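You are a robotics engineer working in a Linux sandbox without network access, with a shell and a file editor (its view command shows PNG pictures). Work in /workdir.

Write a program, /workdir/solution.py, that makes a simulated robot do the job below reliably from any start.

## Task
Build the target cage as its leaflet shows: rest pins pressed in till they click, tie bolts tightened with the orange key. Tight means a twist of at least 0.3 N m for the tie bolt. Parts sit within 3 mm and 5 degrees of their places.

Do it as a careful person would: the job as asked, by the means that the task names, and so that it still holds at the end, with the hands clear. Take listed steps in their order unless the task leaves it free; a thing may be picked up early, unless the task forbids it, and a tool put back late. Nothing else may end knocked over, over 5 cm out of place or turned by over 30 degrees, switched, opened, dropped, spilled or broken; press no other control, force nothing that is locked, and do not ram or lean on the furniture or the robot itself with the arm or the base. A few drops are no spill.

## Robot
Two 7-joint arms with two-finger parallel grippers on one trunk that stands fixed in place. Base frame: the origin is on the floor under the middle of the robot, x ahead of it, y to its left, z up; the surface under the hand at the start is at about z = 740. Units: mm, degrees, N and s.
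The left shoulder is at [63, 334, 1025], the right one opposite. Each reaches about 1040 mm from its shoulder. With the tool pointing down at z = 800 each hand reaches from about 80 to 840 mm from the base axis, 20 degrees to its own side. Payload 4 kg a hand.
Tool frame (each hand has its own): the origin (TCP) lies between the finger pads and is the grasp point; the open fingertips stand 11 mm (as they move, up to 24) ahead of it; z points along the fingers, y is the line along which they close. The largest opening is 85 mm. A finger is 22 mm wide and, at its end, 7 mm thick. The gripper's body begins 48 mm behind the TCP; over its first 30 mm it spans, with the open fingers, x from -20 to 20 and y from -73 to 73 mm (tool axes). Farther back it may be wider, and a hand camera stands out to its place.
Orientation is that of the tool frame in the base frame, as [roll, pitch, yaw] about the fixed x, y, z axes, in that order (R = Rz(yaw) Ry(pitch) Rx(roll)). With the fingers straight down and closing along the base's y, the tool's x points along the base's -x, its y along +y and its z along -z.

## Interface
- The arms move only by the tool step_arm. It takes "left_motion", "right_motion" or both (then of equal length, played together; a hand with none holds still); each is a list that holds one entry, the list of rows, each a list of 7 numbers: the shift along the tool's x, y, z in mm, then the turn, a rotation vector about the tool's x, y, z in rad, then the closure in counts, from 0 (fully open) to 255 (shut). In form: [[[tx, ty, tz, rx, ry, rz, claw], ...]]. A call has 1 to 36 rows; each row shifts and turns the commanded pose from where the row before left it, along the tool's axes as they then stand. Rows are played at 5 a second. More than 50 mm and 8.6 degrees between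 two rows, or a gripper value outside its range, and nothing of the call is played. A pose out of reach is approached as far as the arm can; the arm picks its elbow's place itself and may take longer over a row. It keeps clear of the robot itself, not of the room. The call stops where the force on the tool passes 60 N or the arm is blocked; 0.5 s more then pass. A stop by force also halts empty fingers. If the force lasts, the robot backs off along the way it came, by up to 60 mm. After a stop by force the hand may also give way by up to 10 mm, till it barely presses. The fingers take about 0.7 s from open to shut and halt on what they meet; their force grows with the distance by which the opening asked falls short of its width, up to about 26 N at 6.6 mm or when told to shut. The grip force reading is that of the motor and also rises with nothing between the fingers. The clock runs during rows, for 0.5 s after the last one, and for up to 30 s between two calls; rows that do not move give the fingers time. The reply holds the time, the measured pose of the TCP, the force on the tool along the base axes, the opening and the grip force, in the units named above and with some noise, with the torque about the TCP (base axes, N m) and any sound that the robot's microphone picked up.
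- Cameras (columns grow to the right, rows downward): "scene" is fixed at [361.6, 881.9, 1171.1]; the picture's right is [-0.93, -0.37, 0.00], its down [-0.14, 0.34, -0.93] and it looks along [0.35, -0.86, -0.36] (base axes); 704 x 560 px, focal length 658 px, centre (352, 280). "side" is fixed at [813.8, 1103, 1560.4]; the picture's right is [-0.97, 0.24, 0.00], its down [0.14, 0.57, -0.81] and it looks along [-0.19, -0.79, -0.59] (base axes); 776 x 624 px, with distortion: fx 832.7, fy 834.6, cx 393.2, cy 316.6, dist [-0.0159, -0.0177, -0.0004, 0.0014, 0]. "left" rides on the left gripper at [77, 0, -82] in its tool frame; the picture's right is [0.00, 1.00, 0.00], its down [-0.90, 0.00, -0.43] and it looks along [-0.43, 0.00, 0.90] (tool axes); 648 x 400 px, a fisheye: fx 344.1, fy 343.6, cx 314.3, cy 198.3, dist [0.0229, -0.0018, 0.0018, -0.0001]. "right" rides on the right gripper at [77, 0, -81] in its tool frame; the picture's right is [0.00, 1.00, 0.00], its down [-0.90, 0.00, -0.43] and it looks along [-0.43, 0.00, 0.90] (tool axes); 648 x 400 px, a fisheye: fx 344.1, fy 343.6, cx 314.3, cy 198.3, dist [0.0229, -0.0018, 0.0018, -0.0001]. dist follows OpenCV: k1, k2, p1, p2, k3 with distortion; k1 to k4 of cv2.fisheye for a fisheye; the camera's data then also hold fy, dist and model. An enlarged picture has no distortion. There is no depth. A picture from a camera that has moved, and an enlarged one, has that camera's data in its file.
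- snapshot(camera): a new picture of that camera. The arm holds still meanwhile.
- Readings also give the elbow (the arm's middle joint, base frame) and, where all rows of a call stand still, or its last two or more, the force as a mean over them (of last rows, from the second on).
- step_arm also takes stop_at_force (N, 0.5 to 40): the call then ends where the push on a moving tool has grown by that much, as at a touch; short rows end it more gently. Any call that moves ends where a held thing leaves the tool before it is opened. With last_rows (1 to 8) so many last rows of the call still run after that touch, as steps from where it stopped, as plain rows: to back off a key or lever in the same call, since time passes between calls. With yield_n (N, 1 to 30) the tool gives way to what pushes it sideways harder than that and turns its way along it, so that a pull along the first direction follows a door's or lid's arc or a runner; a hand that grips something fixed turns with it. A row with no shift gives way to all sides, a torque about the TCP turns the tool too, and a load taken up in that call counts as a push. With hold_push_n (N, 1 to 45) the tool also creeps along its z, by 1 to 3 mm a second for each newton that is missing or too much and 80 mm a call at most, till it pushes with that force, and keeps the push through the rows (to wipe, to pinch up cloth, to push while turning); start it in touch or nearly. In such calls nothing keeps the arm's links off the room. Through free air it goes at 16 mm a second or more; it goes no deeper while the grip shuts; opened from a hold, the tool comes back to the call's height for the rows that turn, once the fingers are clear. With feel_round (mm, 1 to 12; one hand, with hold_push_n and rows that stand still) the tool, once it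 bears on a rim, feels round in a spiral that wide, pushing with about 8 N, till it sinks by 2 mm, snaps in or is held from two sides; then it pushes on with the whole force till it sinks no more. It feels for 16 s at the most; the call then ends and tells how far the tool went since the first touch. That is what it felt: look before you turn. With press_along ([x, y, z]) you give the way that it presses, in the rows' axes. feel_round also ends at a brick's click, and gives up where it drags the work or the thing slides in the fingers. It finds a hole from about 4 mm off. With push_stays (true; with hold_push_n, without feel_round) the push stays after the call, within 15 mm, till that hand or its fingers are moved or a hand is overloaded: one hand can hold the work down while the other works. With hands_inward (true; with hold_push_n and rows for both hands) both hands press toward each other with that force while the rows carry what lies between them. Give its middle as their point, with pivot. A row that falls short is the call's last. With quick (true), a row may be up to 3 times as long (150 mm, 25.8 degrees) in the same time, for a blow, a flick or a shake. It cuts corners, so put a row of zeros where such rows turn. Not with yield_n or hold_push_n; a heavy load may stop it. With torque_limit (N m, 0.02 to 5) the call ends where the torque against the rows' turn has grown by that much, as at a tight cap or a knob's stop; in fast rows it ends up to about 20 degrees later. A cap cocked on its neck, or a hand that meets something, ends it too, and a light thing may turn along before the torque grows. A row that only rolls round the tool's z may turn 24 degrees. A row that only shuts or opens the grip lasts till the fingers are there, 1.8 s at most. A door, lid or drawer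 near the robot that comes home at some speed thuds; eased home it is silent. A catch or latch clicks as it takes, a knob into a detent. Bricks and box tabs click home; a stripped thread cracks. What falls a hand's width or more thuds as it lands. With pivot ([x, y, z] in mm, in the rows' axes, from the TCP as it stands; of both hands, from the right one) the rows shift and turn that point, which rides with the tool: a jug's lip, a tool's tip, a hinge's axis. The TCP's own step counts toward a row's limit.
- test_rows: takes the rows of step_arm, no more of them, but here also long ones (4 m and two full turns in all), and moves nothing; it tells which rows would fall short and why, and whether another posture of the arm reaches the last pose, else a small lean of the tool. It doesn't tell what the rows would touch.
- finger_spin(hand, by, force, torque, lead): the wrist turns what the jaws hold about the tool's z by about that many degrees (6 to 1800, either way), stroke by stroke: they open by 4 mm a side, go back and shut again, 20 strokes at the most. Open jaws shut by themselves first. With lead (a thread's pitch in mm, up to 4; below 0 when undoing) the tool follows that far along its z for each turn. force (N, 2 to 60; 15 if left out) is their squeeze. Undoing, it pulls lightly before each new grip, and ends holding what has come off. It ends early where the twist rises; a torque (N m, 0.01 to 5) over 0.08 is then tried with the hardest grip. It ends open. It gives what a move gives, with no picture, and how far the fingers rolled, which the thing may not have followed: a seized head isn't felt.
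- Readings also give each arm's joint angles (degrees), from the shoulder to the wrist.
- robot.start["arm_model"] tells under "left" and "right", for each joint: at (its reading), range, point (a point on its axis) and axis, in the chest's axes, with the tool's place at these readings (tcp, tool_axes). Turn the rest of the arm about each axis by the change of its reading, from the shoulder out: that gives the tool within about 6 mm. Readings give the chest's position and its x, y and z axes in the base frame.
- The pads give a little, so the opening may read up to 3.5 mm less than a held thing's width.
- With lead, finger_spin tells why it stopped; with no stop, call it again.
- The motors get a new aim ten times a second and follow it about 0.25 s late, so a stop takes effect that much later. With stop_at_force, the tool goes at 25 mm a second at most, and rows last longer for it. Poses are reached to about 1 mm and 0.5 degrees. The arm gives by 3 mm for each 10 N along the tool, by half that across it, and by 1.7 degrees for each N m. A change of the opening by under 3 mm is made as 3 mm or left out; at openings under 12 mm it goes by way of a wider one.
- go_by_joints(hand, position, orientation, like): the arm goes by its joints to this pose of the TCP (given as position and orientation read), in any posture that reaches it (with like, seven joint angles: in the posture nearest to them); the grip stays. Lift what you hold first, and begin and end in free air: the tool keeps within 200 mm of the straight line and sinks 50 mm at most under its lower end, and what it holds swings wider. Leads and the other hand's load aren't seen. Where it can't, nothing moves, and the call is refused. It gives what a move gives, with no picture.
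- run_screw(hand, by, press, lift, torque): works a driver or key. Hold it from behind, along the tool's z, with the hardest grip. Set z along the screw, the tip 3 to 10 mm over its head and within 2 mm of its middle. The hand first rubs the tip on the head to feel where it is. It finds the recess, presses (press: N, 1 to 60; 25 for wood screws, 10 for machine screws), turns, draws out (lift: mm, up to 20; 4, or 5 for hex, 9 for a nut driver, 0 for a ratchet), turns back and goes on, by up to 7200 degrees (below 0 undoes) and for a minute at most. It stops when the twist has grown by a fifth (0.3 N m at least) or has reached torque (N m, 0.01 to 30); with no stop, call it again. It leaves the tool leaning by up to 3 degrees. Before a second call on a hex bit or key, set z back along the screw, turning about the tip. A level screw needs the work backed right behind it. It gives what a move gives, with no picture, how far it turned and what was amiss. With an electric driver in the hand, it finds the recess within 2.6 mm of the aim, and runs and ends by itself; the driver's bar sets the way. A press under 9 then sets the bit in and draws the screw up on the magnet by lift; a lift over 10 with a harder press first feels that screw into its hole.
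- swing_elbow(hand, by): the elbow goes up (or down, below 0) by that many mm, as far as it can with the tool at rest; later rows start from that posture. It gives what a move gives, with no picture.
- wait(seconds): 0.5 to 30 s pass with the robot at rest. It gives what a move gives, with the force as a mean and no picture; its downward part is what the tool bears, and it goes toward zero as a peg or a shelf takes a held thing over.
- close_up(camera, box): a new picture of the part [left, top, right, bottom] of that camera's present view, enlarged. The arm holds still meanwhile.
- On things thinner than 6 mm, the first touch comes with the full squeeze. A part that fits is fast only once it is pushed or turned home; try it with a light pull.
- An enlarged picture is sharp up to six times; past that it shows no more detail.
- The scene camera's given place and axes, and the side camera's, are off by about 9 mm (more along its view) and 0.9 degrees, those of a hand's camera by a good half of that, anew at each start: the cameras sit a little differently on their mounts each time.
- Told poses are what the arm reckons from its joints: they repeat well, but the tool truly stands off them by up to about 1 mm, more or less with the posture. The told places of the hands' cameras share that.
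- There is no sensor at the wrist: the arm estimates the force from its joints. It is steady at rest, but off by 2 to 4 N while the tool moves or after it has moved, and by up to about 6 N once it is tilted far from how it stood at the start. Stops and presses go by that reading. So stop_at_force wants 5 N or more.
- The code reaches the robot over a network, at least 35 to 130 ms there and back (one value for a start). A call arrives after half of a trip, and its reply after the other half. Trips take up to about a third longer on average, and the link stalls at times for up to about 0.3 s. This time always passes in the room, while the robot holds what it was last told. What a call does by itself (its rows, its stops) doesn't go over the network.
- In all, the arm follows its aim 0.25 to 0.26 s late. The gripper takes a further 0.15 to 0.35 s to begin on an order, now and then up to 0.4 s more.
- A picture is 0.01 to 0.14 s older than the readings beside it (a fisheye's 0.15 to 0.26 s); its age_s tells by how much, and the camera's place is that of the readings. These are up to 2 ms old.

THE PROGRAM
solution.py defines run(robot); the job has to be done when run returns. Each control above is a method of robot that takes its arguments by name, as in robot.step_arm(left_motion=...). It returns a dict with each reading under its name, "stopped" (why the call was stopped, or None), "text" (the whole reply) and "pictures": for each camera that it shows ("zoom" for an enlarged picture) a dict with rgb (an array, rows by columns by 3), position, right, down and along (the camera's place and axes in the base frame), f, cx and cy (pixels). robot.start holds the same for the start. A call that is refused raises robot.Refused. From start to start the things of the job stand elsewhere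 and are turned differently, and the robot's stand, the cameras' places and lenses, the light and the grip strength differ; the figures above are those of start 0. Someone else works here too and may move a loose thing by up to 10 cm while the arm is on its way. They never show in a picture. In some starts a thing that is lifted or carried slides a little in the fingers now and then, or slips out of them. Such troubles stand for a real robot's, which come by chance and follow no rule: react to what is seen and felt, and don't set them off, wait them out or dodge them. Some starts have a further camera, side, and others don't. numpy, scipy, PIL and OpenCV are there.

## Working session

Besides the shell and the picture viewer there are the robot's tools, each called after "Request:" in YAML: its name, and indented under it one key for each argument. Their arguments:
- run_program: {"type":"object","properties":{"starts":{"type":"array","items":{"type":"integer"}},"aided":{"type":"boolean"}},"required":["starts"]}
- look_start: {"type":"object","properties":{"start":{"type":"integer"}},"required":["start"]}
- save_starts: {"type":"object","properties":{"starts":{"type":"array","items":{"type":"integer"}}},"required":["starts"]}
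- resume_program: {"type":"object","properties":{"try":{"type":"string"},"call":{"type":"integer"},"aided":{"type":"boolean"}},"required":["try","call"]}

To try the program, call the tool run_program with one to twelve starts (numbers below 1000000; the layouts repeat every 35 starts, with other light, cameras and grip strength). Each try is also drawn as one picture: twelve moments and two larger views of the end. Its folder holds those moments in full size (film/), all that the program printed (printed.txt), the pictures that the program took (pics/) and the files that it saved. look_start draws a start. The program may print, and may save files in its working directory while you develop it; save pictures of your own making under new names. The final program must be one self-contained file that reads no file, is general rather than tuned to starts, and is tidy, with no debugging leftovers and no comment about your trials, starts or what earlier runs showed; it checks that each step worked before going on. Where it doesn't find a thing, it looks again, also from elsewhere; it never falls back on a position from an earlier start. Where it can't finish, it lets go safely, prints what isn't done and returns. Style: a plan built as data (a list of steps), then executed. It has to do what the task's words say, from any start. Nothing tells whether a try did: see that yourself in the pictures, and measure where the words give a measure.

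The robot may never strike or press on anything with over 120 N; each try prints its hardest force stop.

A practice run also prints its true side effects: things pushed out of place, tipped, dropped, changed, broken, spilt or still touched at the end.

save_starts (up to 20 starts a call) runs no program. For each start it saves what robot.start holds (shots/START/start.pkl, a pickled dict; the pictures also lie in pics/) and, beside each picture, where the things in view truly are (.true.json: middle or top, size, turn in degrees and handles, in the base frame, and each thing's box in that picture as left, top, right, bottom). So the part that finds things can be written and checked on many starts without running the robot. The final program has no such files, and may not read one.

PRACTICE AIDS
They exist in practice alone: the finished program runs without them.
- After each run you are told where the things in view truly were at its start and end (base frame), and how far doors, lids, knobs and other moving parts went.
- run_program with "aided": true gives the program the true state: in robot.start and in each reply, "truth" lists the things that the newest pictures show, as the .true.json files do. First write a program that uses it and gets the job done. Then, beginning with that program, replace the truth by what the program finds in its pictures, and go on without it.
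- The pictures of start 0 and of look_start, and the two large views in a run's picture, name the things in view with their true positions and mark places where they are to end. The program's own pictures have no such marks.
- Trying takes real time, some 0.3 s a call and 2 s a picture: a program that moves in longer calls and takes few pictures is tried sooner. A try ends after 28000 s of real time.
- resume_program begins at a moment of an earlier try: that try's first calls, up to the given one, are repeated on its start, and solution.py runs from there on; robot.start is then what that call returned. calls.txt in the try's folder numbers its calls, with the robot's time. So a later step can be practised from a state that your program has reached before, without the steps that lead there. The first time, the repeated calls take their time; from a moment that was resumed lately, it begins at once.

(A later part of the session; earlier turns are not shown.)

```bash
cd /workdir && cat src/e_bench.py src/f_routes.py src/h_moves.py
```

```text
# ---------------------------------------------------------------- kinds of things

@dataclass(eq=False)
class Grip:
    """Where the pads go, the line along which they close, and the width there; in the thing's frame."""
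    point: tuple
    across: np.ndarray
    width: float
    cost: float = 0.0
    leans: tuple = (0, 90)      # how far from plumb the thing's z may be
    headroom: float = None      # how far under the point the fingers may go, if the thing itself sets the limit


@dataclass(eq=False)
class Kind:
    name: str
    shape: Shape
    signs: list = ()            # (channel, shape): what stands out in a picture
    count: int = 1
    attitudes: list = (np.eye(4),)      # how it usually rests
    odd_attitudes: list = ()    # how it may come to rest after a fall
    doubles: list = (np.eye(4),)        # poses in its own frame that have the same signs
    likenesses: list = (np.eye(4),)     # poses in its own frame that leave it as it is
    grips: list = ()
    holes: list = ()            # (kind, pose) of what it can hold

    @property
    def is_round(self):
        return len(self.likenesses) > 12

    def resting(self, attitude, z):
        """The pose with this attitude in which it bears on height z, its signs over the origin."""
        middle = carry(attitude, np.vstack([sign.hull for _, sign in self.signs])).mean(0)
        return shifted(attitude, (-middle[0], -middle[1], z - carry(attitude, self.shape.hull)[:, 2].min()))


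def discs(centres, radius):
    shape = Shape()
    for centre in centres:
        shape.loft([(centre[2] - 1.5, circle(radius, 12)), (centre[2] + 1.5, circle(radius, 12))], centre=centre[:2])
    return shape.done()


def hole_signs(holes, radius):
    return [(GREY, discs([(x, y, 0) for x, y in holes], radius))]


def turns(axis, angles, about=(0, 0, 0)):
    return [pose(about) @ turn(axis, angle) @ inverse(pose(about)) for angle in angles]


def round_grips(z, width, **more):
    return [Grip((0, 0, z), level(angle), width, **more) for angle in np.arange(0.0, 180, 15)]


def bar_kind(name, half_span, dots, offsets):
    shape = bar_shape(half_span, dots)
    return Kind(name, shape, [(GREY, shape)], 2,
                odd_attitudes=[*turns("x", [90]), *turns("y", (10, 25, 45, 65, 90))], doubles=turns("x", (0, 90, 180, 270)),
                likenesses=[spin @ flip for spin in turns("z", (0, 180)) for flip in turns("x", (0, 180))],
                grips=[Grip((x, 0, 0), across, width, abs(x) / 40) for x in offsets
                       for across, width in ((level(90.0), 24.0), (UP, BAR_HEIGHT))])


def post_kind():
    shape = post_shape()
    sides = [Grip((0, 0, z), level(angle), width, cost + 0.3 * (z == 0), leans) for z in (10, 0, -10)
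             for first, width, cost, leans in ((30, 22.0, 0.0, (0, 90)), (0, 25.0, 0.0, (45, 90)), (0, 25.0, 1.0, (0, 45)))
             for angle in (first, first + 60.0, first + 120.0)]
    return Kind("post", shape, [(GREY, shape)], 8, turns("x", (0, 90, 66)), turns("x", (78, 50, 25)), turns("z", (0, 30, 60, 90)),
                [spin @ flip for spin in turns("z", (0, 120, 240)) for flip in turns("x", (0, 180))],
                sides + [Grip((0, 0, 0), UP, POST_BODY + 2 * SPIGOT, 1.0, (80, 90))])


def pin_kind():
    cap = Shape().lathe([(-11, 7.25), (0, 7.25)]).done()
    return Kind("rest pin", pin_shape(), [(WARM, cap)], 3, turns("y", [90]), turns("y", (60, 120, 0)),
                turns("x", range(0, 360, 30), (0, 0, -5.5)), turns("z", range(0, 360, 15)), round_grips(-10, 14.5))


def bolt_kind():
    shape = bolt_shape()
    return Kind("tie bolt", shape, [(GREY, shape)], 4, turns("y", [90]), turns("y", (80, 70, 55, 40, 20)),
                turns("x", (0, 180), (0, 0, -BOLT_LENGTH / 2)), turns("z", range(0, 360, 15)),
                round_grips(-2, 13.0, leans=(0, 15), headroom=5.3) + round_grips(-35, 7.7, cost=1.0, leans=(8, 90)))


def key_kind():
    handle = Shape().block(29, 7.8, -10, 10).done()
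    return Kind("key", key_shape(), [(WARM, handle)], 1, turns("x", [90]), [*turns("x", (60, 120)), *turns("y", (45, 90))],
                turns("x", range(0, 360, 30)), turns("z", (0, 180)),
                [Grip((0, 0, -8), level(90.0), 15.7, leans=(0, 20)), Grip((0, 0, 0), level(0.0), 59.6, 1.0, (20, 90))])


def leaflet_kind():
    drawing = Shape().add(Shape().block(62, 34, -8, 8).done(), DRAWING).done()
    return Kind("leaflet", leaflet_shape(), [(WARM, discs(DRAWN_PINS, 5.0)), (GREY, drawing)])


POST, PIN, BOLT, KEY, LEAFLET = post_kind(), pin_kind(), bolt_kind(), key_kind(), leaflet_kind()
LONG_BAR = bar_kind("long bar", 80, (-48, -16, 16, 48), (0, -20, 20, -40, 40))
SHORT_BAR = bar_kind("short bar", 36, (-16, 16), (0, -15, 15, -30, 30))

STOREY = POST_BODY + BAR_HEIGHT
BOLT_TRAVEL, RECESS = 3.7, 4.0
PIN_SEATS = [pose((*hole, PIN_BODY)) for hole in PIN_HOLES]
LOWER_POST_SEATS, UPPER_POST_SEATS = ([pose((*hole, z + POST_BODY / 2)) for hole in CORNER_HOLES] for z in (0, STOREY))
LONG_BAR_SEATS = [pose((0, y, STOREY - BAR_HEIGHT / 2)) for y in (-36, 36)]
SHORT_BAR_SEATS = [upright((x, 0, 2 * STOREY - BAR_HEIGHT / 2), 90) for x in (-80, 80)]
BOLT_SEATS = [pose((*hole, 2 * STOREY + BOLT_WASHER + BOLT_TRAVEL)) for hole in CORNER_HOLES]
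CAGE = [(PIN, PIN_SEATS), (POST, LOWER_POST_SEATS), (LONG_BAR, LONG_BAR_SEATS), (POST, UPPER_POST_SEATS),
        (SHORT_BAR, SHORT_BAR_SEATS), (BOLT, BOLT_SEATS)]

PLATE = Kind("plate", plate_shape(), hole_signs(CORNER_HOLES, 7.5) + hole_signs(PIN_HOLES, 4.5) +
             [(WARM, Shape().block(50, 3, -1.5, 1.5, (0, -49)).done())],
             holes=[(kind, seat) for kind, seats in CAGE for seat in seats] +
             [(KEY, raised(seat, KEY_LENGTH - RECESS - BOLT_TRAVEL / 2)) for seat in BOLT_SEATS])
STAND = Kind("post stand", stand_shape(), hole_signs(STAND_HOLES, 8.0),
             holes=[(POST, pose((*hole, POST_BODY / 2))) for hole in STAND_HOLES])
RACK = Kind("rack", rack_shape(), hole_signs([(0, 0), *RACK_PINS, *RACK_BOLTS], 4.5),
            holes=[(KEY, upright((0, 0, KEY_LENGTH - RACK_DEPTH), 90)), *((PIN, pose((*h, PIN_BODY))) for h in RACK_PINS),
                   *((BOLT, pose((*h, BOLT_LENGTH - RACK_DEPTH))) for h in RACK_BOLTS)])
TRAY = Kind("tray", tray_shape())
TRAY_BESIDE_STAND = pose((-45, 229, -STAND_THICKNESS))
PARTS = (KEY, PIN, BOLT, LONG_BAR, SHORT_BAR, POST)
UNSEEN = Kind("room for what is not yet seen", Shape().block(500, 700, 0, 165).block(250, 700, 0, 300, (370, 0)).done())


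# ---------------------------------------------------------------- what is known of the bench

@dataclass(eq=False)
class Thing:
    """Its pose counts from the thing that it sits in, if there is one."""
    kind: Kind
    local: np.ndarray
    holder: "Thing" = None
    seated: bool = False        # seen from close by to be home in the cage
    tight: bool = False
    stops: int = 0              # how often it was laid down on its way to the cage
    misses: int = 0             # how often the key did not find its recess

    @property
    def pose(self):
        return self.local if self.holder is None else self.holder.pose @ self.local

    @pose.setter
    def pose(self, T):
        self.local = T if self.holder is None else inverse(self.holder.pose) @ T

    @property
    def body(self):
        return self.kind.shape, self.pose


class Relief:
    """The height of the bench at each spot, with the things on it widened by each of three margins."""
    CELL, LOW, SIZE, MARGINS = 1.5, np.array([-150.0, -1050.0]), (900, 1400), (2.0, 5.0, 12.0)

    def __init__(self, table, things):
        self.tops = np.full((len(self.MARGINS), *self.SIZE), table, np.float32)
        for thing in things:
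            (row, column), patch = self.patch(thing.kind.shape, thing.pose.round(3).tobytes())
            window = self.tops[:, row:row + patch.shape[1], column:column + patch.shape[2]]
            np.maximum(window, patch[:, :window.shape[1], :window.shape[2]], out=window)

    @classmethod
    def cells(cls, points):
        return np.clip((points[..., :2] - cls.LOW) / cls.CELL + 0.5, 0, np.array(cls.SIZE) - 1).astype(int)

    @classmethod
    @functools.lru_cache(200)
    def patch(cls, shape, pose_bytes):
        T = np.frombuffer(pose_bytes).reshape(4, 4)
        hull = carry(T, shape.hull)
        low, high = cls.cells(hull.min(0) - 15), cls.cells(hull.max(0) + 15) + 1
        spots = cls.LOW + cls.CELL * np.moveaxis(np.mgrid[low[0]:high[0], low[1]:high[1]], 0, -1)
        top = np.zeros(high - low, np.float32)
        for planes in shape.solids:
            planes = planes @ inverse(T)
            rise = np.where(np.abs(planes[:, 2]) < 1e-6, 1e-6, planes[:, 2])
            heights = -(spots @ planes[:, :2].T + planes[:, 3]) / rise
            roof, floor = heights[..., rise > 0].min(-1), heights[..., rise < 0].max(-1)
            top = np.maximum(top, np.where(roof > floor, roof, 0).astype(np.float32))
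        sizes = [2 * round(margin / cls.CELL) + 1 for margin in cls.MARGINS]
        return low, np.array([cv2.dilate(top, cv2.getStructuringElement(cv2.MORPH_ELLIPSE, (k, k))) for k in sizes])

    def height(self, points, grade):
        cells = self.cells(np.asarray(points))
        return self.tops[grade, cells[..., 0], cells[..., 1]]

    def gap(self, points, grade):
        """How far the points could sink."""
        return np.min(points[..., 2] - self.height(points, grade), -1)

    def room(self, points):
        """How many of the margins the points keep."""
        return sum(self.gap(points, grade) > 0.8 for grade in range(len(self.MARGINS)))


TABLE_GUESS = 740.0


class Bench:
    def __init__(self, things=(), table=TABLE_GUESS):
        self.things, self.table = list(things), table
        self.ground = []        # outlines that are known to lie on the table

    def all(self, kind):
        return [thing for thing in self.things if thing.kind is kind]

    def the(self, kind):
        return next(iter(self.all(kind)), None)

    def parts(self):
        return [thing for thing in self.things if thing.kind.grips]

    def loose(self):
        return [thing for thing in self.parts() if thing.holder is not self.the(PLATE)]

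    def cage(self):
        return [thing for thing in self.parts() if thing.holder is self.the(PLATE)]

    def contents(self, holder, without=()):
        return [(thing.kind, thing.local) for thing in self.things if thing.holder is holder and thing not in without]

    def occupant(self, holder, local):
        return next((thing for thing in self.things if thing.holder is holder and distance(thing.local, local) < 6), None)

    def missing(self, kind):
        return kind.count - len(self.all(kind))

    def family(self, holder):
        return [thing for thing in self.things if holder is not None and holder in (thing, thing.holder)]

    def add(self, kind, local, holder=None):
        self.things.append(Thing(kind, local, holder))
        return self.things[-1]

    def relief(self, without=(), more=()):
        return Relief(self.table, [thing for thing in self.things if thing not in without] + list(more))

    def screens(self, without=()):
        return [thing.body for thing in self.things if thing not in without]

# ---------------------------------------------------------------- ways through the air

HEADROOM = 18.0


def hand_points(opening, closed=None):
    return hand_shape(round(opening), closed and round(closed)).skin(7.0)


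def place_points(tools, points):
    tools = np.asarray(tools)
    return points @ np.swapaxes(tools[..., :3, :3], -1, -2) + tools[..., None, :3, 3]


def roof_over(heights):
    """The lowest arch, without dips, that lies over all the heights."""
    steps = np.arange(len(heights))
    corners = [0]
    while corners[-1] < len(heights) - 1:
        k = corners[-1]
        corners.append(k + 1 + int(np.argmax((heights[k + 1:] - heights[k]) / (steps[k + 1:] - k))))
    return np.interp(steps, corners, heights[corners])


def thinned(poses, step=45.0, swing=8.2):
    """As few of the poses as the length of a row allows; the first one is where the tool stands."""
    kept = [poses[0]]
    for here, following in zip(poses[1:], poses[2:]):
        twist = twist_between(kept[-1], following)
        if np.linalg.norm(twist[:3]) > step or np.degrees(np.linalg.norm(twist[3:])) > swing:
            kept.append(here)
    return kept[1:] + [poses[-1]]


def route(arm, start, goal, relief, points, floor=0.0):
    """(cost, poses): straight up, over everything with no point under floor, and straight down; None if there is none."""
    first, last = arm.heading(start, present=start is arm.aim), arm.heading(goal)
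    half_way = tool_pose((start[:3, 3] + goal[:3, 3]) / 2, (first + last) / 2, (tool_angles(start)[1] + tool_angles(goal)[1]) / 2)
    inward = level(azimuth(arm.shoulder - half_way[:3, 3]))
    best = None
    for pull in (0, 70, 150, 250):
        via = shifted(half_way, inward * pull)
        legs = np.array([start, *between(start, via, 11, 2, first, (first + last) / 2),
                         *between(via, goal, 11, 2, (first + last) / 2, last)])
        swept = place_points(legs, points)
        lifted = floor - swept[..., 2].min(-1)
        for grade, extra in ((2, 0.0), (1, 1.5), (0, 5.0)):
            arch = legs.copy()
            arch[:, 2, 3] = roof_over(legs[:, 2, 3] + np.maximum(np.maximum(HEADROOM - relief.gap(swept, grade), lifted), 0))
            arch = [T for a, b in zip(arch, arch[1:]) for T in between(a, b, 22, 4)]
            top = raised(start, max(0.0, arch[0][2, 3] - start[2, 3]))
            up, down = between(start, top, 40), between(arch[-1], goal, 40)
            length = sum(distance(a, b) for a, b in zip([start, *up, *arch, *down], [*up, *arch, *down]))
            strains = arm.strain(np.array([start, *arch, *down]))
            cost = length / 300 + extra + strains[min(np.isfinite(strains).argmax() + 1, len(arch)):].max()
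            if np.isfinite(cost) and (best is None or cost < best[0]):
                pause = [top] * (distance(start, top) > 5), [arch[-1]] * 2 * (distance(arch[-1], goal) > 5)
                best = cost, (up + pause[0]) * bool(pause[0]) + thinned([top, *arch]) + pause[1] + down
        if best and best[0] < distance(start, goal) / 300 + 2:
            break
    return best


def vantages(arm, point, turns, tilts, span, relief, screens=()):
    """Tool poses, best first, from which the hand's camera sees the point from about span away."""
    outward, options, costs = azimuth(point - arm.shoulder), [], []
    for (i, by), (j, tilt), side, up, far in itertools.product(enumerate(turns), enumerate(tilts), (0, -15, 15, -30, 30),
                                                               (8, -4, 20), (1.0, 1.2, 1.45)):
        axes = tool_pose((0, 0, 0), outward + by, tilt)
        camera = axes @ arm.mount
        sight = camera[:3, :3] @ unit([np.tan(np.radians(side)), -np.tan(np.radians(up)), 1])
        options.append(shifted(axes, point - span * far * sight - camera[:3, 3]))
        costs.append(0.15 * (i + j) + (side / 35) ** 2 + ((up - 8) / 25) ** 2 + 2 * (far - 1))
    costs = costs + arm.strain(np.array(options))
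    for k in np.argsort(costs)[:np.isfinite(costs).sum()]:
        eye = (options[k] @ arm.mount)[:3, 3]
        if relief.gap(carry(options[k], hand_points(arm.asked_opening)), 2) > HEADROOM and \
                not any(hidden(shape, T, eye, point[None], 3.0)[0] for shape, T in screens):
            yield options[k]


# ---------------------------------------------------------------- choosing how to take and put a part

TILTS = np.arange(-35.0, 66, 5)
ROOM_COSTS = (np.inf, 1.5, 0.3, 0.0)
TAKE_PLAY, NARROW_PLAY, RELEASE_PLAY = 12, 6, 9       # by how much the fingers stand wider than the part


@dataclass
class Hold:
    """A way to take a part: the grip, which way round the hand is, and its tilt."""
    grip: Grip
    way: float
    tilt: float

    def tool(self, kind, T):
        """The tool's pose for a part at T: the pads as deep as its floor allows. None if that is too little."""
        point = carry(T, self.grip.point)
        headroom = self.grip.headroom or point[2] - lowest(kind, T) - 2.0
        cos, sin = np.cos(np.radians(self.tilt)), np.sin(np.radians(self.tilt))
        side = 11 - (11 - np.clip(1.5 * headroom / (cos + abs(sin)), 5, 11)) * min(1.0, abs(self.tilt) / 15)
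        depth = min(11.0, (headroom - side * abs(sin)) / cos)
        pads = pose((np.sign(sin) * (side - 11), 0, finger_tip(self.grip.width) - depth))
        heading = azimuth(T[:3, :3] @ self.grip.across) + self.way
        return tool_pose(point, heading, self.tilt) @ inverse(pads) if depth > 2.2 else None

    def held(self, T, tool):
        """The part's pose in the tool frame, once the pads have squared it."""
        local = inverse(tool) @ T
        across, point = local[:3, :3] @ self.grip.across, carry(local, self.grip.point)
        squaring = twisted(np.eye(4), np.r_[0, 0, 0, np.cross(across, (0, np.sign(across[1]), 0))])
        return pose(point * (1, 0, 1)) @ squaring @ inverse(pose(point)) @ local


@dataclass
class Move:
    cost: float
    arm: Arm
    thing: Thing
    hold: Hold
    take: np.ndarray
    place: tuple
    put: np.ndarray
    opening: float      # on the way to the part


def pose_of(place):
    """A place is a holder and a pose that counts from it, or None and a pose in the base frame."""
    holder, local = place
    return local if holder is None else holder.pose @ local


def ways_to_take(kind, T, tilts=TILTS):
    """(hold, tool pose, pose in the hand) for a part at T."""
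    return known_ways(kind, T.tobytes(), tuple(tilts))


@functools.lru_cache(64)
def known_ways(kind, pose_bytes, tilts):
    T, ways, slack = np.frombuffer(pose_bytes).reshape(4, 4), [], 0.14 if kind.is_round else 0.28
    grips = [grip for grip in kind.grips
             if abs(T[2, :3] @ grip.across) < slack and grip.leans[0] <= off_plumb(T) <= grip.leans[1]]
    for hold in itertools.starmap(Hold, itertools.product(grips, (90, -90), tilts)):
        tool = hold.tool(kind, T)
        if tool is not None:
            held = hold.held(T, tool)
            x, _, z = carry(held, kind.shape.skin(7.0)).T
            if np.all(z > np.maximum(-72, -22 - 0.8 * np.maximum(np.abs(x) - 25, 0))):
                ways.append((hold, tool, held))
    return ways


def room_cost(relief, tool, width, play):
    hand = hand_shape(round(width + play), round(width))
    if relief.gap(carry(tool, hand.hull), 0) < 0.8:
        return np.inf
    return ROOM_COSTS[relief.room(carry(tool, hand.skin(7.0)))]


def posture_costs(arm, tools, lift):
    """Strain and awkwardness of tool poses from which the hand has to rise by lift."""
    tilt = np.degrees(np.arcsin(np.clip(tools[..., 2, 0], -1, 1)))
    fit = (np.abs(tools[..., 2, 1]) < 0.3) & (tools[..., 2, 2] < -0.3) & (tilt > -40)
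    lifted = tools.copy()
    lifted[..., 2, 3] += lift
    costs = np.full(fit.shape, np.inf)
    costs[fit] = np.maximum(arm.strain(tools[fit]), arm.strain(lifted[fit])) + ((tilt[fit] - 12) / 55) ** 2
    return costs + 0.25 * (np.abs(tilt - 39) < 12)


def entry_depth(relief, kind, T):
    """How far above T a part first meets what it sits in or on."""
    return max(0.0, -float(relief.gap(carry(T, kind.shape.skin(3.0)), 0)))


def moves(bench, arms, thing, places, without=(), tilts=TILTS):
    """Ways, the best first, for the (arm, cost) pairs to bring the thing to one of the places."""
    kind, ways = thing.kind, ways_to_take(thing.kind, thing.pose, tilts)
    others = Relief(bench.table, [other for other in bench.loose() if other is not thing and other not in without])
    goals = [pose_of(place) for place in places]
    free = [k for k, goal in enumerate(goals) if others.gap(carry(raised(goal, 3), kind.shape.skin(7.0)), 0) > 0]
    if not ways or not free:
        return
    relief = bench.relief([thing, *without])
    takes, helds = (np.array([way[k] for way in ways]) for k in (1, 2))
    puts = np.array([goals[k] for k in free])[:, None] @ np.linalg.inv(helds)
    lifts = [entry_depth(relief, kind, T) + 45 for T in (thing.pose, goals[free[0]])]
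    awkward = np.array([way[0].grip.cost for way in ways])
    bounds = np.array([cost + awkward + posture_costs(arm, takes, lifts[0]) + posture_costs(arm, puts, lifts[1])
                       for arm, cost in arms])
    known, queue = {}, []

    def room(tool, width, play):
        key = tool.round(1).tobytes(), width, play
        if key not in known:
            known[key] = room_cost(relief, tool, width, play)
        return known[key]

    for flat in np.argsort(bounds, axis=None)[:np.isfinite(bounds).sum()]:
        a, g, w = np.unravel_index(flat, bounds.shape)
        while queue and queue[0][0] <= bounds[a, g, w]:
            yield heapq.heappop(queue)[2]
        hold, play = ways[w][0], TAKE_PLAY
        cost = room(takes[w], hold.grip.width, play)
        if cost > 1:
            cost, play = min((cost, play), (room(takes[w], hold.grip.width, NARROW_PLAY) + 0.6, NARROW_PLAY))
        if np.isfinite(cost):
            cost += bounds[a, g, w] + room(puts[g, w], hold.grip.width, RELEASE_PLAY)
        if np.isfinite(cost):
            move = Move(cost, arms[a][0], thing, hold, takes[w], places[free[g]], puts[g, w], hold.grip.width + play)
            heapq.heappush(queue, (cost, flat, move))
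    yield from (entry[2] for entry in sorted(queue))


def places_at(holder, kind, local, spins=None):
    return [(holder, local @ likeness) for likeness in spins or kind.likenesses]


def free_holes(bench, kind):
    """Places in the rack or the stand where a part of this kind can wait."""
    spins = [spin @ flip for spin in turns("z", range(0, 360, 30)) for flip in turns("x", (0, 180))] if kind is POST else None
    return [place for holder in bench.all(RACK) + bench.all(STAND) for other, local in holder.kind.holes
            if other is kind and bench.occupant(holder, local) is None for place in places_at(holder, kind, local, spins)]


def free_spots(bench, thing, count=30):
    """Places on the table or the stand, between the fixtures and away from the plate, where the thing can lie for a while."""
    kind, plate = thing.kind, bench.the(PLATE)
    border = ConvexHull(np.vstack(bench.ground)[:, :2]).equations
    relief = bench.relief([thing])
    rests = [attitude @ likeness for attitude in kind.attitudes if round(lean(attitude)) % 90 == 0
             for likeness in kind.likenesses]
    rest = kind.resting(max(rests, key=lambda T: T[2, :3] @ thing.pose[2, :3]), 0)
    outline = carry(rest, kind.shape.skin(7.0)) * (1, 1, 0)
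    grid = plate.pose[:2, 3] + np.mgrid[-400:401:20, -400:401:20].reshape(2, -1).T
    grid = grid[(grid @ border[:, :2].T + border[:, 2]).max(1) < -15]
    options = []
    for yaw in range(0, 180, 15):
        points = carry(turn("z", yaw), outline[:: max(1, len(outline) // 60)]) + np.c_[grid, np.zeros(len(grid))][:, None]
        floor = relief.height(points, 0).min(1)
        to_plate = np.maximum(np.abs(carry(inverse(plate.pose), points)[..., :2]) - (100, 55), 0)
        to_plate = np.linalg.norm(to_plate, axis=-1).min(1)
        on_table = (points[..., :2] @ border[:, :2].T + border[:, 2]).max((1, 2)) < 0
        clear = sum(relief.height(points + 14 * level(angle), 2).max(1) < floor + 1 for angle in range(0, 360, 45))
        usable = on_table & (relief.height(points, 2).max(1) < floor + 1) & (floor < bench.table + STAND_THICKNESS + 1) & (to_plate > 50)
        costs = (8 - clear) / 3 - np.minimum(to_plate, 110) / 40 + np.linalg.norm(grid - thing.pose[:2, 3], axis=1) / 400
        options += [(costs[k], upright((*grid[k], floor[k]), yaw)) for k in np.flatnonzero(usable)]
    chosen = []
    for _, T in sorted(options, key=lambda option: option[0]):
        if len(chosen) < count and all(distance(T, S) > 45 or abs(wrap(yaw_of(T) - yaw_of(S), 180)) > 20 for S in chosen):
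            chosen.append(T)
    return [(None, T @ half @ rest) for T in chosen for half in turns("z", (0, 180))]
```

```bash
cd /workdir && cat src/i_looking.py src/k_building.py src/m_plan.py
```

```text
# ---------------------------------------------------------------- moving about and looking

# Spots to look at, from the plate's middle (outward, left), with the hand's turn from outward and its tilt.
SURVEY = [(-170, -130, 0, 25), (-20, -190, -45, 25), (30, -20, 0, 50), (-20, -20, 70, 45), (-130, 30, 55, 20),
          (-190, 190, 0, 25), (-10, 130, -70, 45), (110, 230, 0, 45), (-10, 260, 45, 25), (-100, 90, -50, 15)]
WIDER_SURVEY = [(160, 300, 25, 55), (-120, 300, -60, 35), (60, 140, 30, 35), (-250, 60, 0, 10), (-200, -220, 50, 35),
                (60, -250, 10, 50), (90, 20, -45, 40), (-60, 420, 0, 35), (170, 420, -20, 50), (-80, -330, -20, 30)]
# Views of the plate by which a camera is seated: the turns and tilts that will do for each.
FAR_SIGHTS = [((-80, -60, -40), (25, 15, 35)), ((-30, -10), (35, 25)), ((0, 15, -15), (55, 48)), ((30, 10, -10), (0, 10, 20)),
              ((80, 60, 40), (25, 15, 35))]
CLOSE_SIGHTS = [((-85, -65, -45, -25), (20, 30, 10)), ((0, 15, -15), (50, 40)), ((85, 65, 45, 25), (20, 30, 10))]
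LOWEST_TRAVEL = 68.0


class Lookout:
    """Moves the arms through free air and keeps the bench up to date with what their cameras show."""

    def __init__(self, robot):
        self.robot, self.bench = robot, Bench()
        self.arms = [Arm(robot, "right"), Arm(robot, "left")]
        self.usable, self.active, self.home = self.arms, None, None

    def relief(self, without=()):
        """With room for the things that are still to be found."""
        return self.bench.relief(without, [Thing(UNSEEN, self.bench_frame())] * bool(self.lacking()))

    def bench_frame(self):
        """On the table where the plate first stood, x pointing away from the robot."""
        return upright((*self.home[:2, 3], self.bench.table), azimuth(self.home[:3, 3]))

    def way_to(self, arm, goal, opening):
        points = hand_points(max(opening, arm.opening), min(opening, arm.opening))
        if arm.load:
            points = np.vstack([points, carry(arm.held, arm.load.kind.shape.skin(7.0))])
        way = route(arm, arm.aim, goal, self.relief([arm.load]), points, self.bench.table + LOWEST_TRAVEL)
        return way and way[1]

    def call_on(self, arm):
        if self.active is not arm:
            self.park(next(other for other in self.arms if other is not arm))
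            self.active = arm

    def can_reach(self, arm, goal, opening, onward=()):
        """The way to the goal, if the arm can follow it and then the onward poses; it unwinds the arm if that helps."""
        if not self.way_to(arm, goal, opening):
            return None
        self.call_on(arm)
        for last_try in (not arm.is_wound, True):
            way = self.way_to(arm, goal, opening)
            if way and arm.can_follow([*way, *onward]):
                return way
            if last_try:
                return None
            self.unwind(arm)

    def travel(self, arm, goal, opening=None):
        """Goes there over all things, with the other arm out of the way; False if the arm can't."""
        way = self.can_reach(arm, goal, arm.opening if opening is None else opening)
        if not way:
            return False
        if not arm.glide(way, opening) and (arm.reading["stopped"] or distance(arm.aim, goal) > 25 or
                                            not arm.glide(between(arm.aim, goal, 10, 3))):
            raise Trouble(f"the {arm.name} arm did not get through: {arm.reading['stopped'] or 'it fell short'}")
        return True

    def park(self, arm):
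        if not arm.is_resting:
            way = self.way_to(arm, arm.rest, arm.opening)
            if not (way and arm.can_follow(way) and arm.glide(way)):
                self.unwind(arm)
        if not arm.is_resting:
            raise Trouble(f"the {arm.name} arm finds no way back to its resting place")

    def unwind(self, arm):
        """Back to the resting pose and the easy posture by the joints, from high up."""
        height = self.bench.table + 330 - arm.aim[2, 3]
        if height > 15:
            inward = level(azimuth(arm.shoulder - arm.aim[:3, 3]))
            low = raised(arm.aim, min(height, 100))
            ways = [between(arm.aim, low) + between(low, shifted(arm.aim, UP * height + inward * pull)) for pull in (0, 80, 160)]
            arm.glide(next(filter(arm.can_follow, ways), ways[-1]))
        if DEBUG: DEBUG("unwind", arm.name, arm.reading[arm.name + "_joint angles"], arm.aim[:3, 3])
        for outward in (None, 10, 60):
            if outward is not None:
                arm.swing_to(tool_pose(arm.shoulder + level(arm.side * outward) * 400 + UP * 130, arm.side * outward))
            if arm.swing_to(arm.rest):
                break
            if DEBUG: DEBUG("no swing", outward)

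    def watch(self, arms, point, turns, tilts, span, points=None, screens=()):
        """(arm, view) of the point by the first of the arms that gets to see it; None if none does."""
        for arm in arms:
            for goal in itertools.islice(vantages(arm, point, turns, tilts, span, self.relief(), screens), 5):
                if self.travel(arm, goal, WIDE_OPEN):
                    return arm, arm.look(points)
        return None

    def watch_spots(self, spots):
        """(arm, view) for each spot that can be seen; the arm that is out goes first."""
        points = [carry(self.bench_frame(), (x, y, 20)) for x, y, _, _ in spots]
        orders = [sorted(self.usable, key=lambda arm: np.linalg.norm(point - arm.shoulder) + arm.side * (60 - y))
                  for point, (_, y, _, _) in zip(points, spots)]
        seen = []
        for arms, point, (_, _, by, tilt) in sorted(zip(orders, points, spots), key=lambda job: job[0][0] is not self.active):
            seen.append(self.watch(arms, point, (by, 0.7 * by, 0.4 * by), (tilt, tilt + 10, tilt + 20), 320))
        return [sight for sight in seen if sight]

    def find_plate(self):
        """Roughly, from the pictures at the start, else from where the arms can look."""
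        def views():
            pictures = self.robot.start["pictures"]
            yield from (View(pictures[name]) for name in ("right", "left", "side", "scene") if name in pictures)
            for arm, heading in itertools.product(self.arms, (0, -40, 40)):
                arm.glide(between(arm.aim, tool_pose(arm.shoulder + level(heading) * 430 + UP * 90, heading, 20)))
                yield arm.look()

        for view in views():
            T = find_fixture(self.bench, PLATE, [view], pose((550, -100, 0)), (450, 750), range(0, 360, 5), slack=5)
            if T is not None:
                self.home = self.bench.add(PLATE, T).pose
                self.usable = [arm for arm in self.arms if np.linalg.norm((T[:3, 3] - arm.shoulder)[:2]) < 900]
                return
        raise Trouble("the base plate is not to be seen")

    def sight_plate(self, arm, turns, tilts, span):
        """(view, fit) of the bare plate, or None."""
        plate = self.bench.the(PLATE)
        yaws = yaw_of(plate.pose) + np.arange(-44, 45, 4)
        sight = self.watch([arm], plate.pose[:3, 3], turns, tilts, span, carry(plate.pose, 1.15 * PLATE.shape.hull))
        if sight is None:
            return None
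        view, screens = sight[1], self.bench.screens([plate])
        T = find_fixture(self.bench, PLATE, [view], plate.pose, (170, 130), yaws, slack=4)
        if T is not None:
            fit = fit_shape(PLATE.shape, T, [view], spread(6, 10, 1, 3), 6.0, screens)
            fit = fit_shape(PLATE.shape, fit.pose, [view], spread(10, 10, 2, 5), 2.0, screens)
            if DEBUG: DEBUG("sight", fit)
            if fit.merit > 0.7 and fit.count > 150:
                return view, fit
        T = find_fixture(self.bench, PLATE, [arm.look()], plate.pose, (260, 220), yaws, slack=4)
        plate.pose = plate.pose if T is None else T
        return None

    def seat_camera(self, arm, sights, span):
        """Works out how the arm's camera sits; gives the plate's pose as this arm finds it, or None."""
        sightings = []
        for _ in range(2):
            sightings += filter(None, [self.sight_plate(arm, turns, tilts, span) for turns, tilts in sights])
            while len(sightings) > len(sights) // 2 + 0.5:
                correction, mounting, T, discords = seat_camera(sightings, arm.mounting)
                if DEBUG: DEBUG("seat", arm, correction, T, discords)
                if max(discords) < 8:
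                    arm.mount, arm.mounting = arm.mount @ correction, mounting
                    return T
                del sightings[int(np.argmax(discords))]
        return None

    def seat_cameras(self, sights, span):
        """Seats the cameras and makes the arms agree on the plate's place; gives the arms for which that worked."""
        plate, seated = self.bench.the(PLATE), []
        for arm in sorted(self.usable, key=lambda arm: arm is not self.active):
            T = self.seat_camera(arm, sights, span)
            if T is None:
                continue
            if seated and distance(plate.pose, T) < 6:
                arm.shift_frame(plate.pose[:3, 3] - T[:3, 3])
            else:
                plate.pose, self.bench.table = upright(T[:3, 3], yaw_of(T)), T[2, 3] - PLATE_THICKNESS
            seated.append(arm)
        return seated

    def survey(self):
        """Finds all things, and how the cameras sit on the hands."""
        self.find_plate()
        for arm in self.arms:
            self.unwind(arm)
        self.usable = self.seat_cameras(FAR_SIGHTS, 300)
        if not self.usable:
            raise Trouble("no camera gets a good view of the plate")
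        views = [view for _, view in self.watch_spots(SURVEY)]
        self.search(views, WIDER_SURVEY)
        self.seat_cameras(CLOSE_SIGHTS, 185)
        self.home = self.bench.the(PLATE).pose
        self.bench.ground = [carry(thing.pose, thing.kind.shape.hull) for thing in self.bench.things
                             if thing.kind in (PLATE, RACK, STAND, LONG_BAR, SHORT_BAR)]

    def lacking(self):
        return [kind for kind in (RACK, LEAFLET, *PARTS) if self.bench.missing(kind)]

    def search(self, views, spots, point=None):
        """Goes over the views, and then over more and more of the spots, till nothing is missing.

        The spots near the point come first; without one, those near where the missing thing belongs.
        """
        review(self.bench, views, self.bench_frame(), False)
        if self.lacking():
            review(self.bench, views, self.bench_frame(), True)
        while self.lacking() and spots:
            keepers = [thing for thing in self.bench.all(RACK) + self.bench.all(STAND) if self.lacking()[0] in dict(thing.kind.holes)]
            near = point if point is not None else (keepers[0].pose if keepers else self.home)[:3, 3]
            near = carry(inverse(self.bench_frame()), near)[:2]
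            spots = sorted(spots, key=lambda spot: np.linalg.norm(spot[:2] - near))
            views, spots = views + [view for _, view in self.watch_spots(spots[:4])], spots[4:]
            review(self.bench, views, self.bench_frame(), True)
        if self.lacking():
            raise Trouble("not to be found: " + ", ".join(kind.name for kind in self.lacking()))

    def look_again(self, point):
        """After a surprise: looks round the point, and farther if anything is missing then."""
        arms = sorted(self.usable, key=lambda arm: arm is not self.active)
        x, y, _ = carry(inverse(self.bench_frame()), point)
        point = carry(self.bench_frame(), (min(x, 110), y, 25))
        sights = [self.watch(arms, point, (by, 0.6 * by, 0.3 * by), (tilt, tilt + 12, tilt + 24), 280)
                  for by, tilt in ((-65, 35), (0, 45), (0, 10), (65, 35))]
        self.search([view for _, view in filter(None, sights)], SURVEY + WIDER_SURVEY, point)


# ---------------------------------------------------------------- building the cage

AWKWARD, HOPELESS = 1.8, 20.0       # costs of moves
GRAZE = 5.0


class Builder(Handler):
    """Chooses the moves that bring each part to its seat."""

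    def __init__(self, robot):
        super().__init__(robot)
        self.efforts = {}

    def seats(self):
        """(kind, seat) in the leaflet's order; within each of its steps, the seats farthest from the robot come first."""
        return [(kind, seat) for kind, seats in CAGE
                for seat in sorted(seats, key=lambda seat: -np.linalg.norm((self.home @ seat)[:2, 3]))]

    def places(self, k):
        return places_at(self.bench.the(PLATE), *self.seats[k])

    def arm_costs(self):
        return [(arm, 0.0 if arm is self.active else 0.5) for arm in self.usable]

    def options(self, thing, places, count):
        return list(itertools.islice(moves(self.bench, self.arm_costs(), thing, places), count))

    def least_cost(self, bench, thing, places, without=()):
        move = next(moves(bench, [(arm, 0.0) for arm in self.usable], thing, places, without), None)
        return move.cost if move else HOPELESS

    def outlook(self, k):
        """The bench as it will be when seat k is due, but for the parts that lie about."""
        plate, rack = self.bench.the(PLATE), self.bench.the(RACK)
        later = {KEY, *(kind for kind, _ in self.seats[k:])} - {self.seats[k][0]}
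        staying = [thing for thing in self.bench.things if not thing.kind.grips or (thing.holder is rack and thing.kind in later)]
        return Bench(staying + [Thing(kind, seat, plate) for kind, seat in self.seats[:k]], self.bench.table)

    def effort(self, thing, k):
        """What it will cost to bring the thing straight to seat k."""
        key = k, thing.kind, (thing.local * (10, 10, 10, 0.3)).astype(int).tobytes()
        if key not in self.efforts:
            self.efforts[key] = self.least_cost(self.outlook(k), thing, self.places(k))
        return self.efforts[key]

    def allot(self, things, numbers):
        """(effort, thing, seat number) for the best way to share out these seats among the things."""
        efforts = np.array([[self.effort(thing, k) for k in numbers] for thing in things]).reshape(len(things), len(numbers))
        return [(efforts[i, j], things[i], numbers[j]) for i, j in zip(*linear_sum_assignment(efforts))]

    def via(self, thing, stops, onward, limit):
        """(move, the stops) for the best move to one of the stops, if it and the onward cost from there keep the limit."""
        rests, totals = {}, []
        for move in self.options(thing, stops, 600):
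            key = move.place[1].round(1).tobytes()
            if move.cost > min([limit] + [total + 0.5 for total, _ in totals]) or (key not in rests and len(rests) > 60):
                break
            if key not in rests:
                rests[key] = onward(Thing(thing.kind, *move.place[::-1]))
            totals.append((move.cost + rests[key], move))
        ranked = [move for total, move in sorted(totals, key=lambda pair: pair[0]) if total < limit]
        move = next(filter(self.can_do, ranked[:30]), None)
        return move and (move, [move.place, *(other.place for other in ranked)])

    def stage(self, thing, onward, limit=HOPELESS):
        """(move, its places) to a stop from which the onward cost is low, or to one from which the thing can be stood up."""
        if thing.stops > 3:
            return None
        holes = free_holes(self.bench, thing.kind)
        found = self.via(thing, holes, onward, limit) or self.via(thing, free_spots(self.bench, thing), onward, limit)
        if not found and holes and limit > HOPELESS / 2 and off_plumb(thing.pose) > 20:
            found = self.via(thing, free_spots(self.bench, thing),
                             lambda there: self.least_cost(self.bench, there, holes, [thing]), limit)
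        return found

    def move_toward(self, thing, places):
        """(move, its places): straight there, else to a stop where the thing can be taken afresh; None if there is none."""
        move = next(filter(self.can_do, self.options(thing, places, 30)), None)
        return (move, places) if move else self.stage(thing, lambda there: self.least_cost(self.bench, there, places, [thing]))

    def clear_round(self, points, spare=()):
        """(move, its places) that takes away the loose part that is nearest to any of the points."""
        def gap(thing):
            return np.linalg.norm((carry(thing.pose, thing.kind.shape.skin(7.0))[:, None] - points)[..., :2], axis=-1).min()

        lasts = {kind: k for k, (kind, _) in enumerate(self.seats)}
        near = [thing for thing in self.bench.loose() if thing not in spare and thing.kind in lasts and gap(thing) < 90]
        for thing in sorted(near, key=gap):
            def onward(there):
                return self.effort(there, lasts[there.kind]) + 3 * (gap(there) < 90)

            if found := self.stage(thing, onward):
                return found
        return None

    def graze_leaflet(self, thing, places):
        """The last resort for a part that stands beside the leaflet: a move on which the hand may graze its edge."""
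        leaflet = self.bench.the(LEAFLET)
        leaflet.pose = leaflet.pose @ pose((-GRAZE * np.sign(carry(inverse(leaflet.pose), thing.pose[:3, 3])[0]), 0, 0))
        return self.move_toward(thing, places)

    def next_move(self, k):
        """(move, its places): first for any part that the growing cage would put out of reach, then for seat k."""
        loose, kind = self.bench.loose(), self.seats[k][0]
        due = {other: [j for j in range(k, len(self.seats)) if self.seats[j][0] is other] for other, _ in self.seats[k:]}
        for other, numbers in due.items():
            for effort, thing, j in self.allot([thing for thing in loose if thing.kind is other], numbers):
                if effort > AWKWARD and (found := self.stage(thing, functools.partial(self.effort, k=j), effort - 0.8)):
                    return found
        parts, ranked = [thing for thing in loose if thing.kind is kind], []
        for thing in parts:
            rest = sum(entry[0] for entry in self.allot([other for other in parts if other is not thing], due[kind][1:]))
            ranked += [(move.cost + rest, move) for move in self.options(thing, self.places(k), 20)]
        move = next(filter(self.can_do, [move for _, move in sorted(ranked, key=lambda pair: pair[0])[:50]]), None)
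        if move:
            return move, self.places(k)
        for thing in parts:
            if found := self.move_toward(thing, self.places(k)):
                return found
        found = self.clear_round(np.array([thing.pose[:3, 3] for thing in parts] + [pose_of(self.places(k)[0])[:3, 3]]))
        found = found or self.graze_leaflet(parts[0], self.places(k))
        if not found:
            raise Trouble(f"there is no way to bring a {kind.name} to its seat")
        return found

    def is_seated(self, k):
        thing = self.bench.occupant(self.bench.the(PLATE), self.seats[k][1])
        return thing is not None and thing.seated

    def install(self, k):
        """One more move toward having a part home in seat k; what was merely found there is seen from close by, or set in anew."""
        (kind, seat), plate, places = self.seats[k], self.bench.the(PLATE), self.places(k)
        thing = self.bench.occupant(plate, seat)
        if thing is None:
            return self.carry_out(*self.next_move(k))
        local = min((local for _, local in places), key=lambda T: np.linalg.norm(twist_between(T, thing.local)[3:]))
        move = next(filter(self.can_do, self.options(thing, [(plate, local)], 30)), None)
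        if move is None:
            raise Trouble(f"the {kind.name} in the cage is out of reach")
        if kind is PIN:
            return self.carry_out(move, places)
        self.go(move.arm, hover_over(kind, thing.pose, move.take), move.opening)
        return self.inspect(move.arm, thing, local)


# ---------------------------------------------------------------- the plan

@dataclass
class Step:
    title: str
    is_done: callable
    advance: callable       # one move toward being done
    moves_left: int = 16
    troubles_left: int = 5


def make_plan(fitter):
    """The leaflet's steps in their order."""
    bind, numbers = functools.partial, {id(seat): number for number, (_, seats) in enumerate(CAGE, 2) for seat in seats}
    plan = [Step(f"leaflet step {numbers[id(seat)]}: the {kind.name} at {seat[0, 3]:.0f}, {seat[1, 3]:.0f} on the plate",
                 bind(fitter.is_seated, k), bind(fitter.install, k)) for k, (kind, seat) in enumerate(fitter.seats)]
    plan += [Step(f"tighten the tie bolt at {seat[0, 3]:.0f}, {seat[1, 3]:.0f}", bind(fitter.is_tight, seat), bind(fitter.tighten, seat))
             for kind, seat in fitter.seats if kind is BOLT]
    return plan + [Step("put the key back", fitter.key_is_home, fitter.stow_key),
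                   Step("slide the cage back", fitter.cage_is_home, fitter.slide_cage_home)]


def execute(fitter, plan):
    """Always works on the first step that is not done, so that what comes undone is done again."""
    while step := next((step for step in plan if not step.is_done()), None):
        if not step.moves_left or not step.troubles_left:
            raise Trouble(f"{step.title} fails again and again")
        step.moves_left -= 1
        if DEBUG: DEBUG("step", step.title, fitter)
        try:
            step.advance()
        except Trouble as trouble:
            print(f"{step.title}: {trouble}")
            if DEBUG: DEBUG("trouble", trouble)
            step.troubles_left -= 1
            fitter.free_hand(fitter.active)
            fitter.look_again(fitter.focus)


def run(robot):
    fitter, plan = Fitter(robot), None
    try:
        fitter.survey()
        plan = make_plan(fitter)
        execute(fitter, plan)
    except Trouble as trouble:
        print(f"Giving up: {trouble}")
    fitter.withdraw()
```

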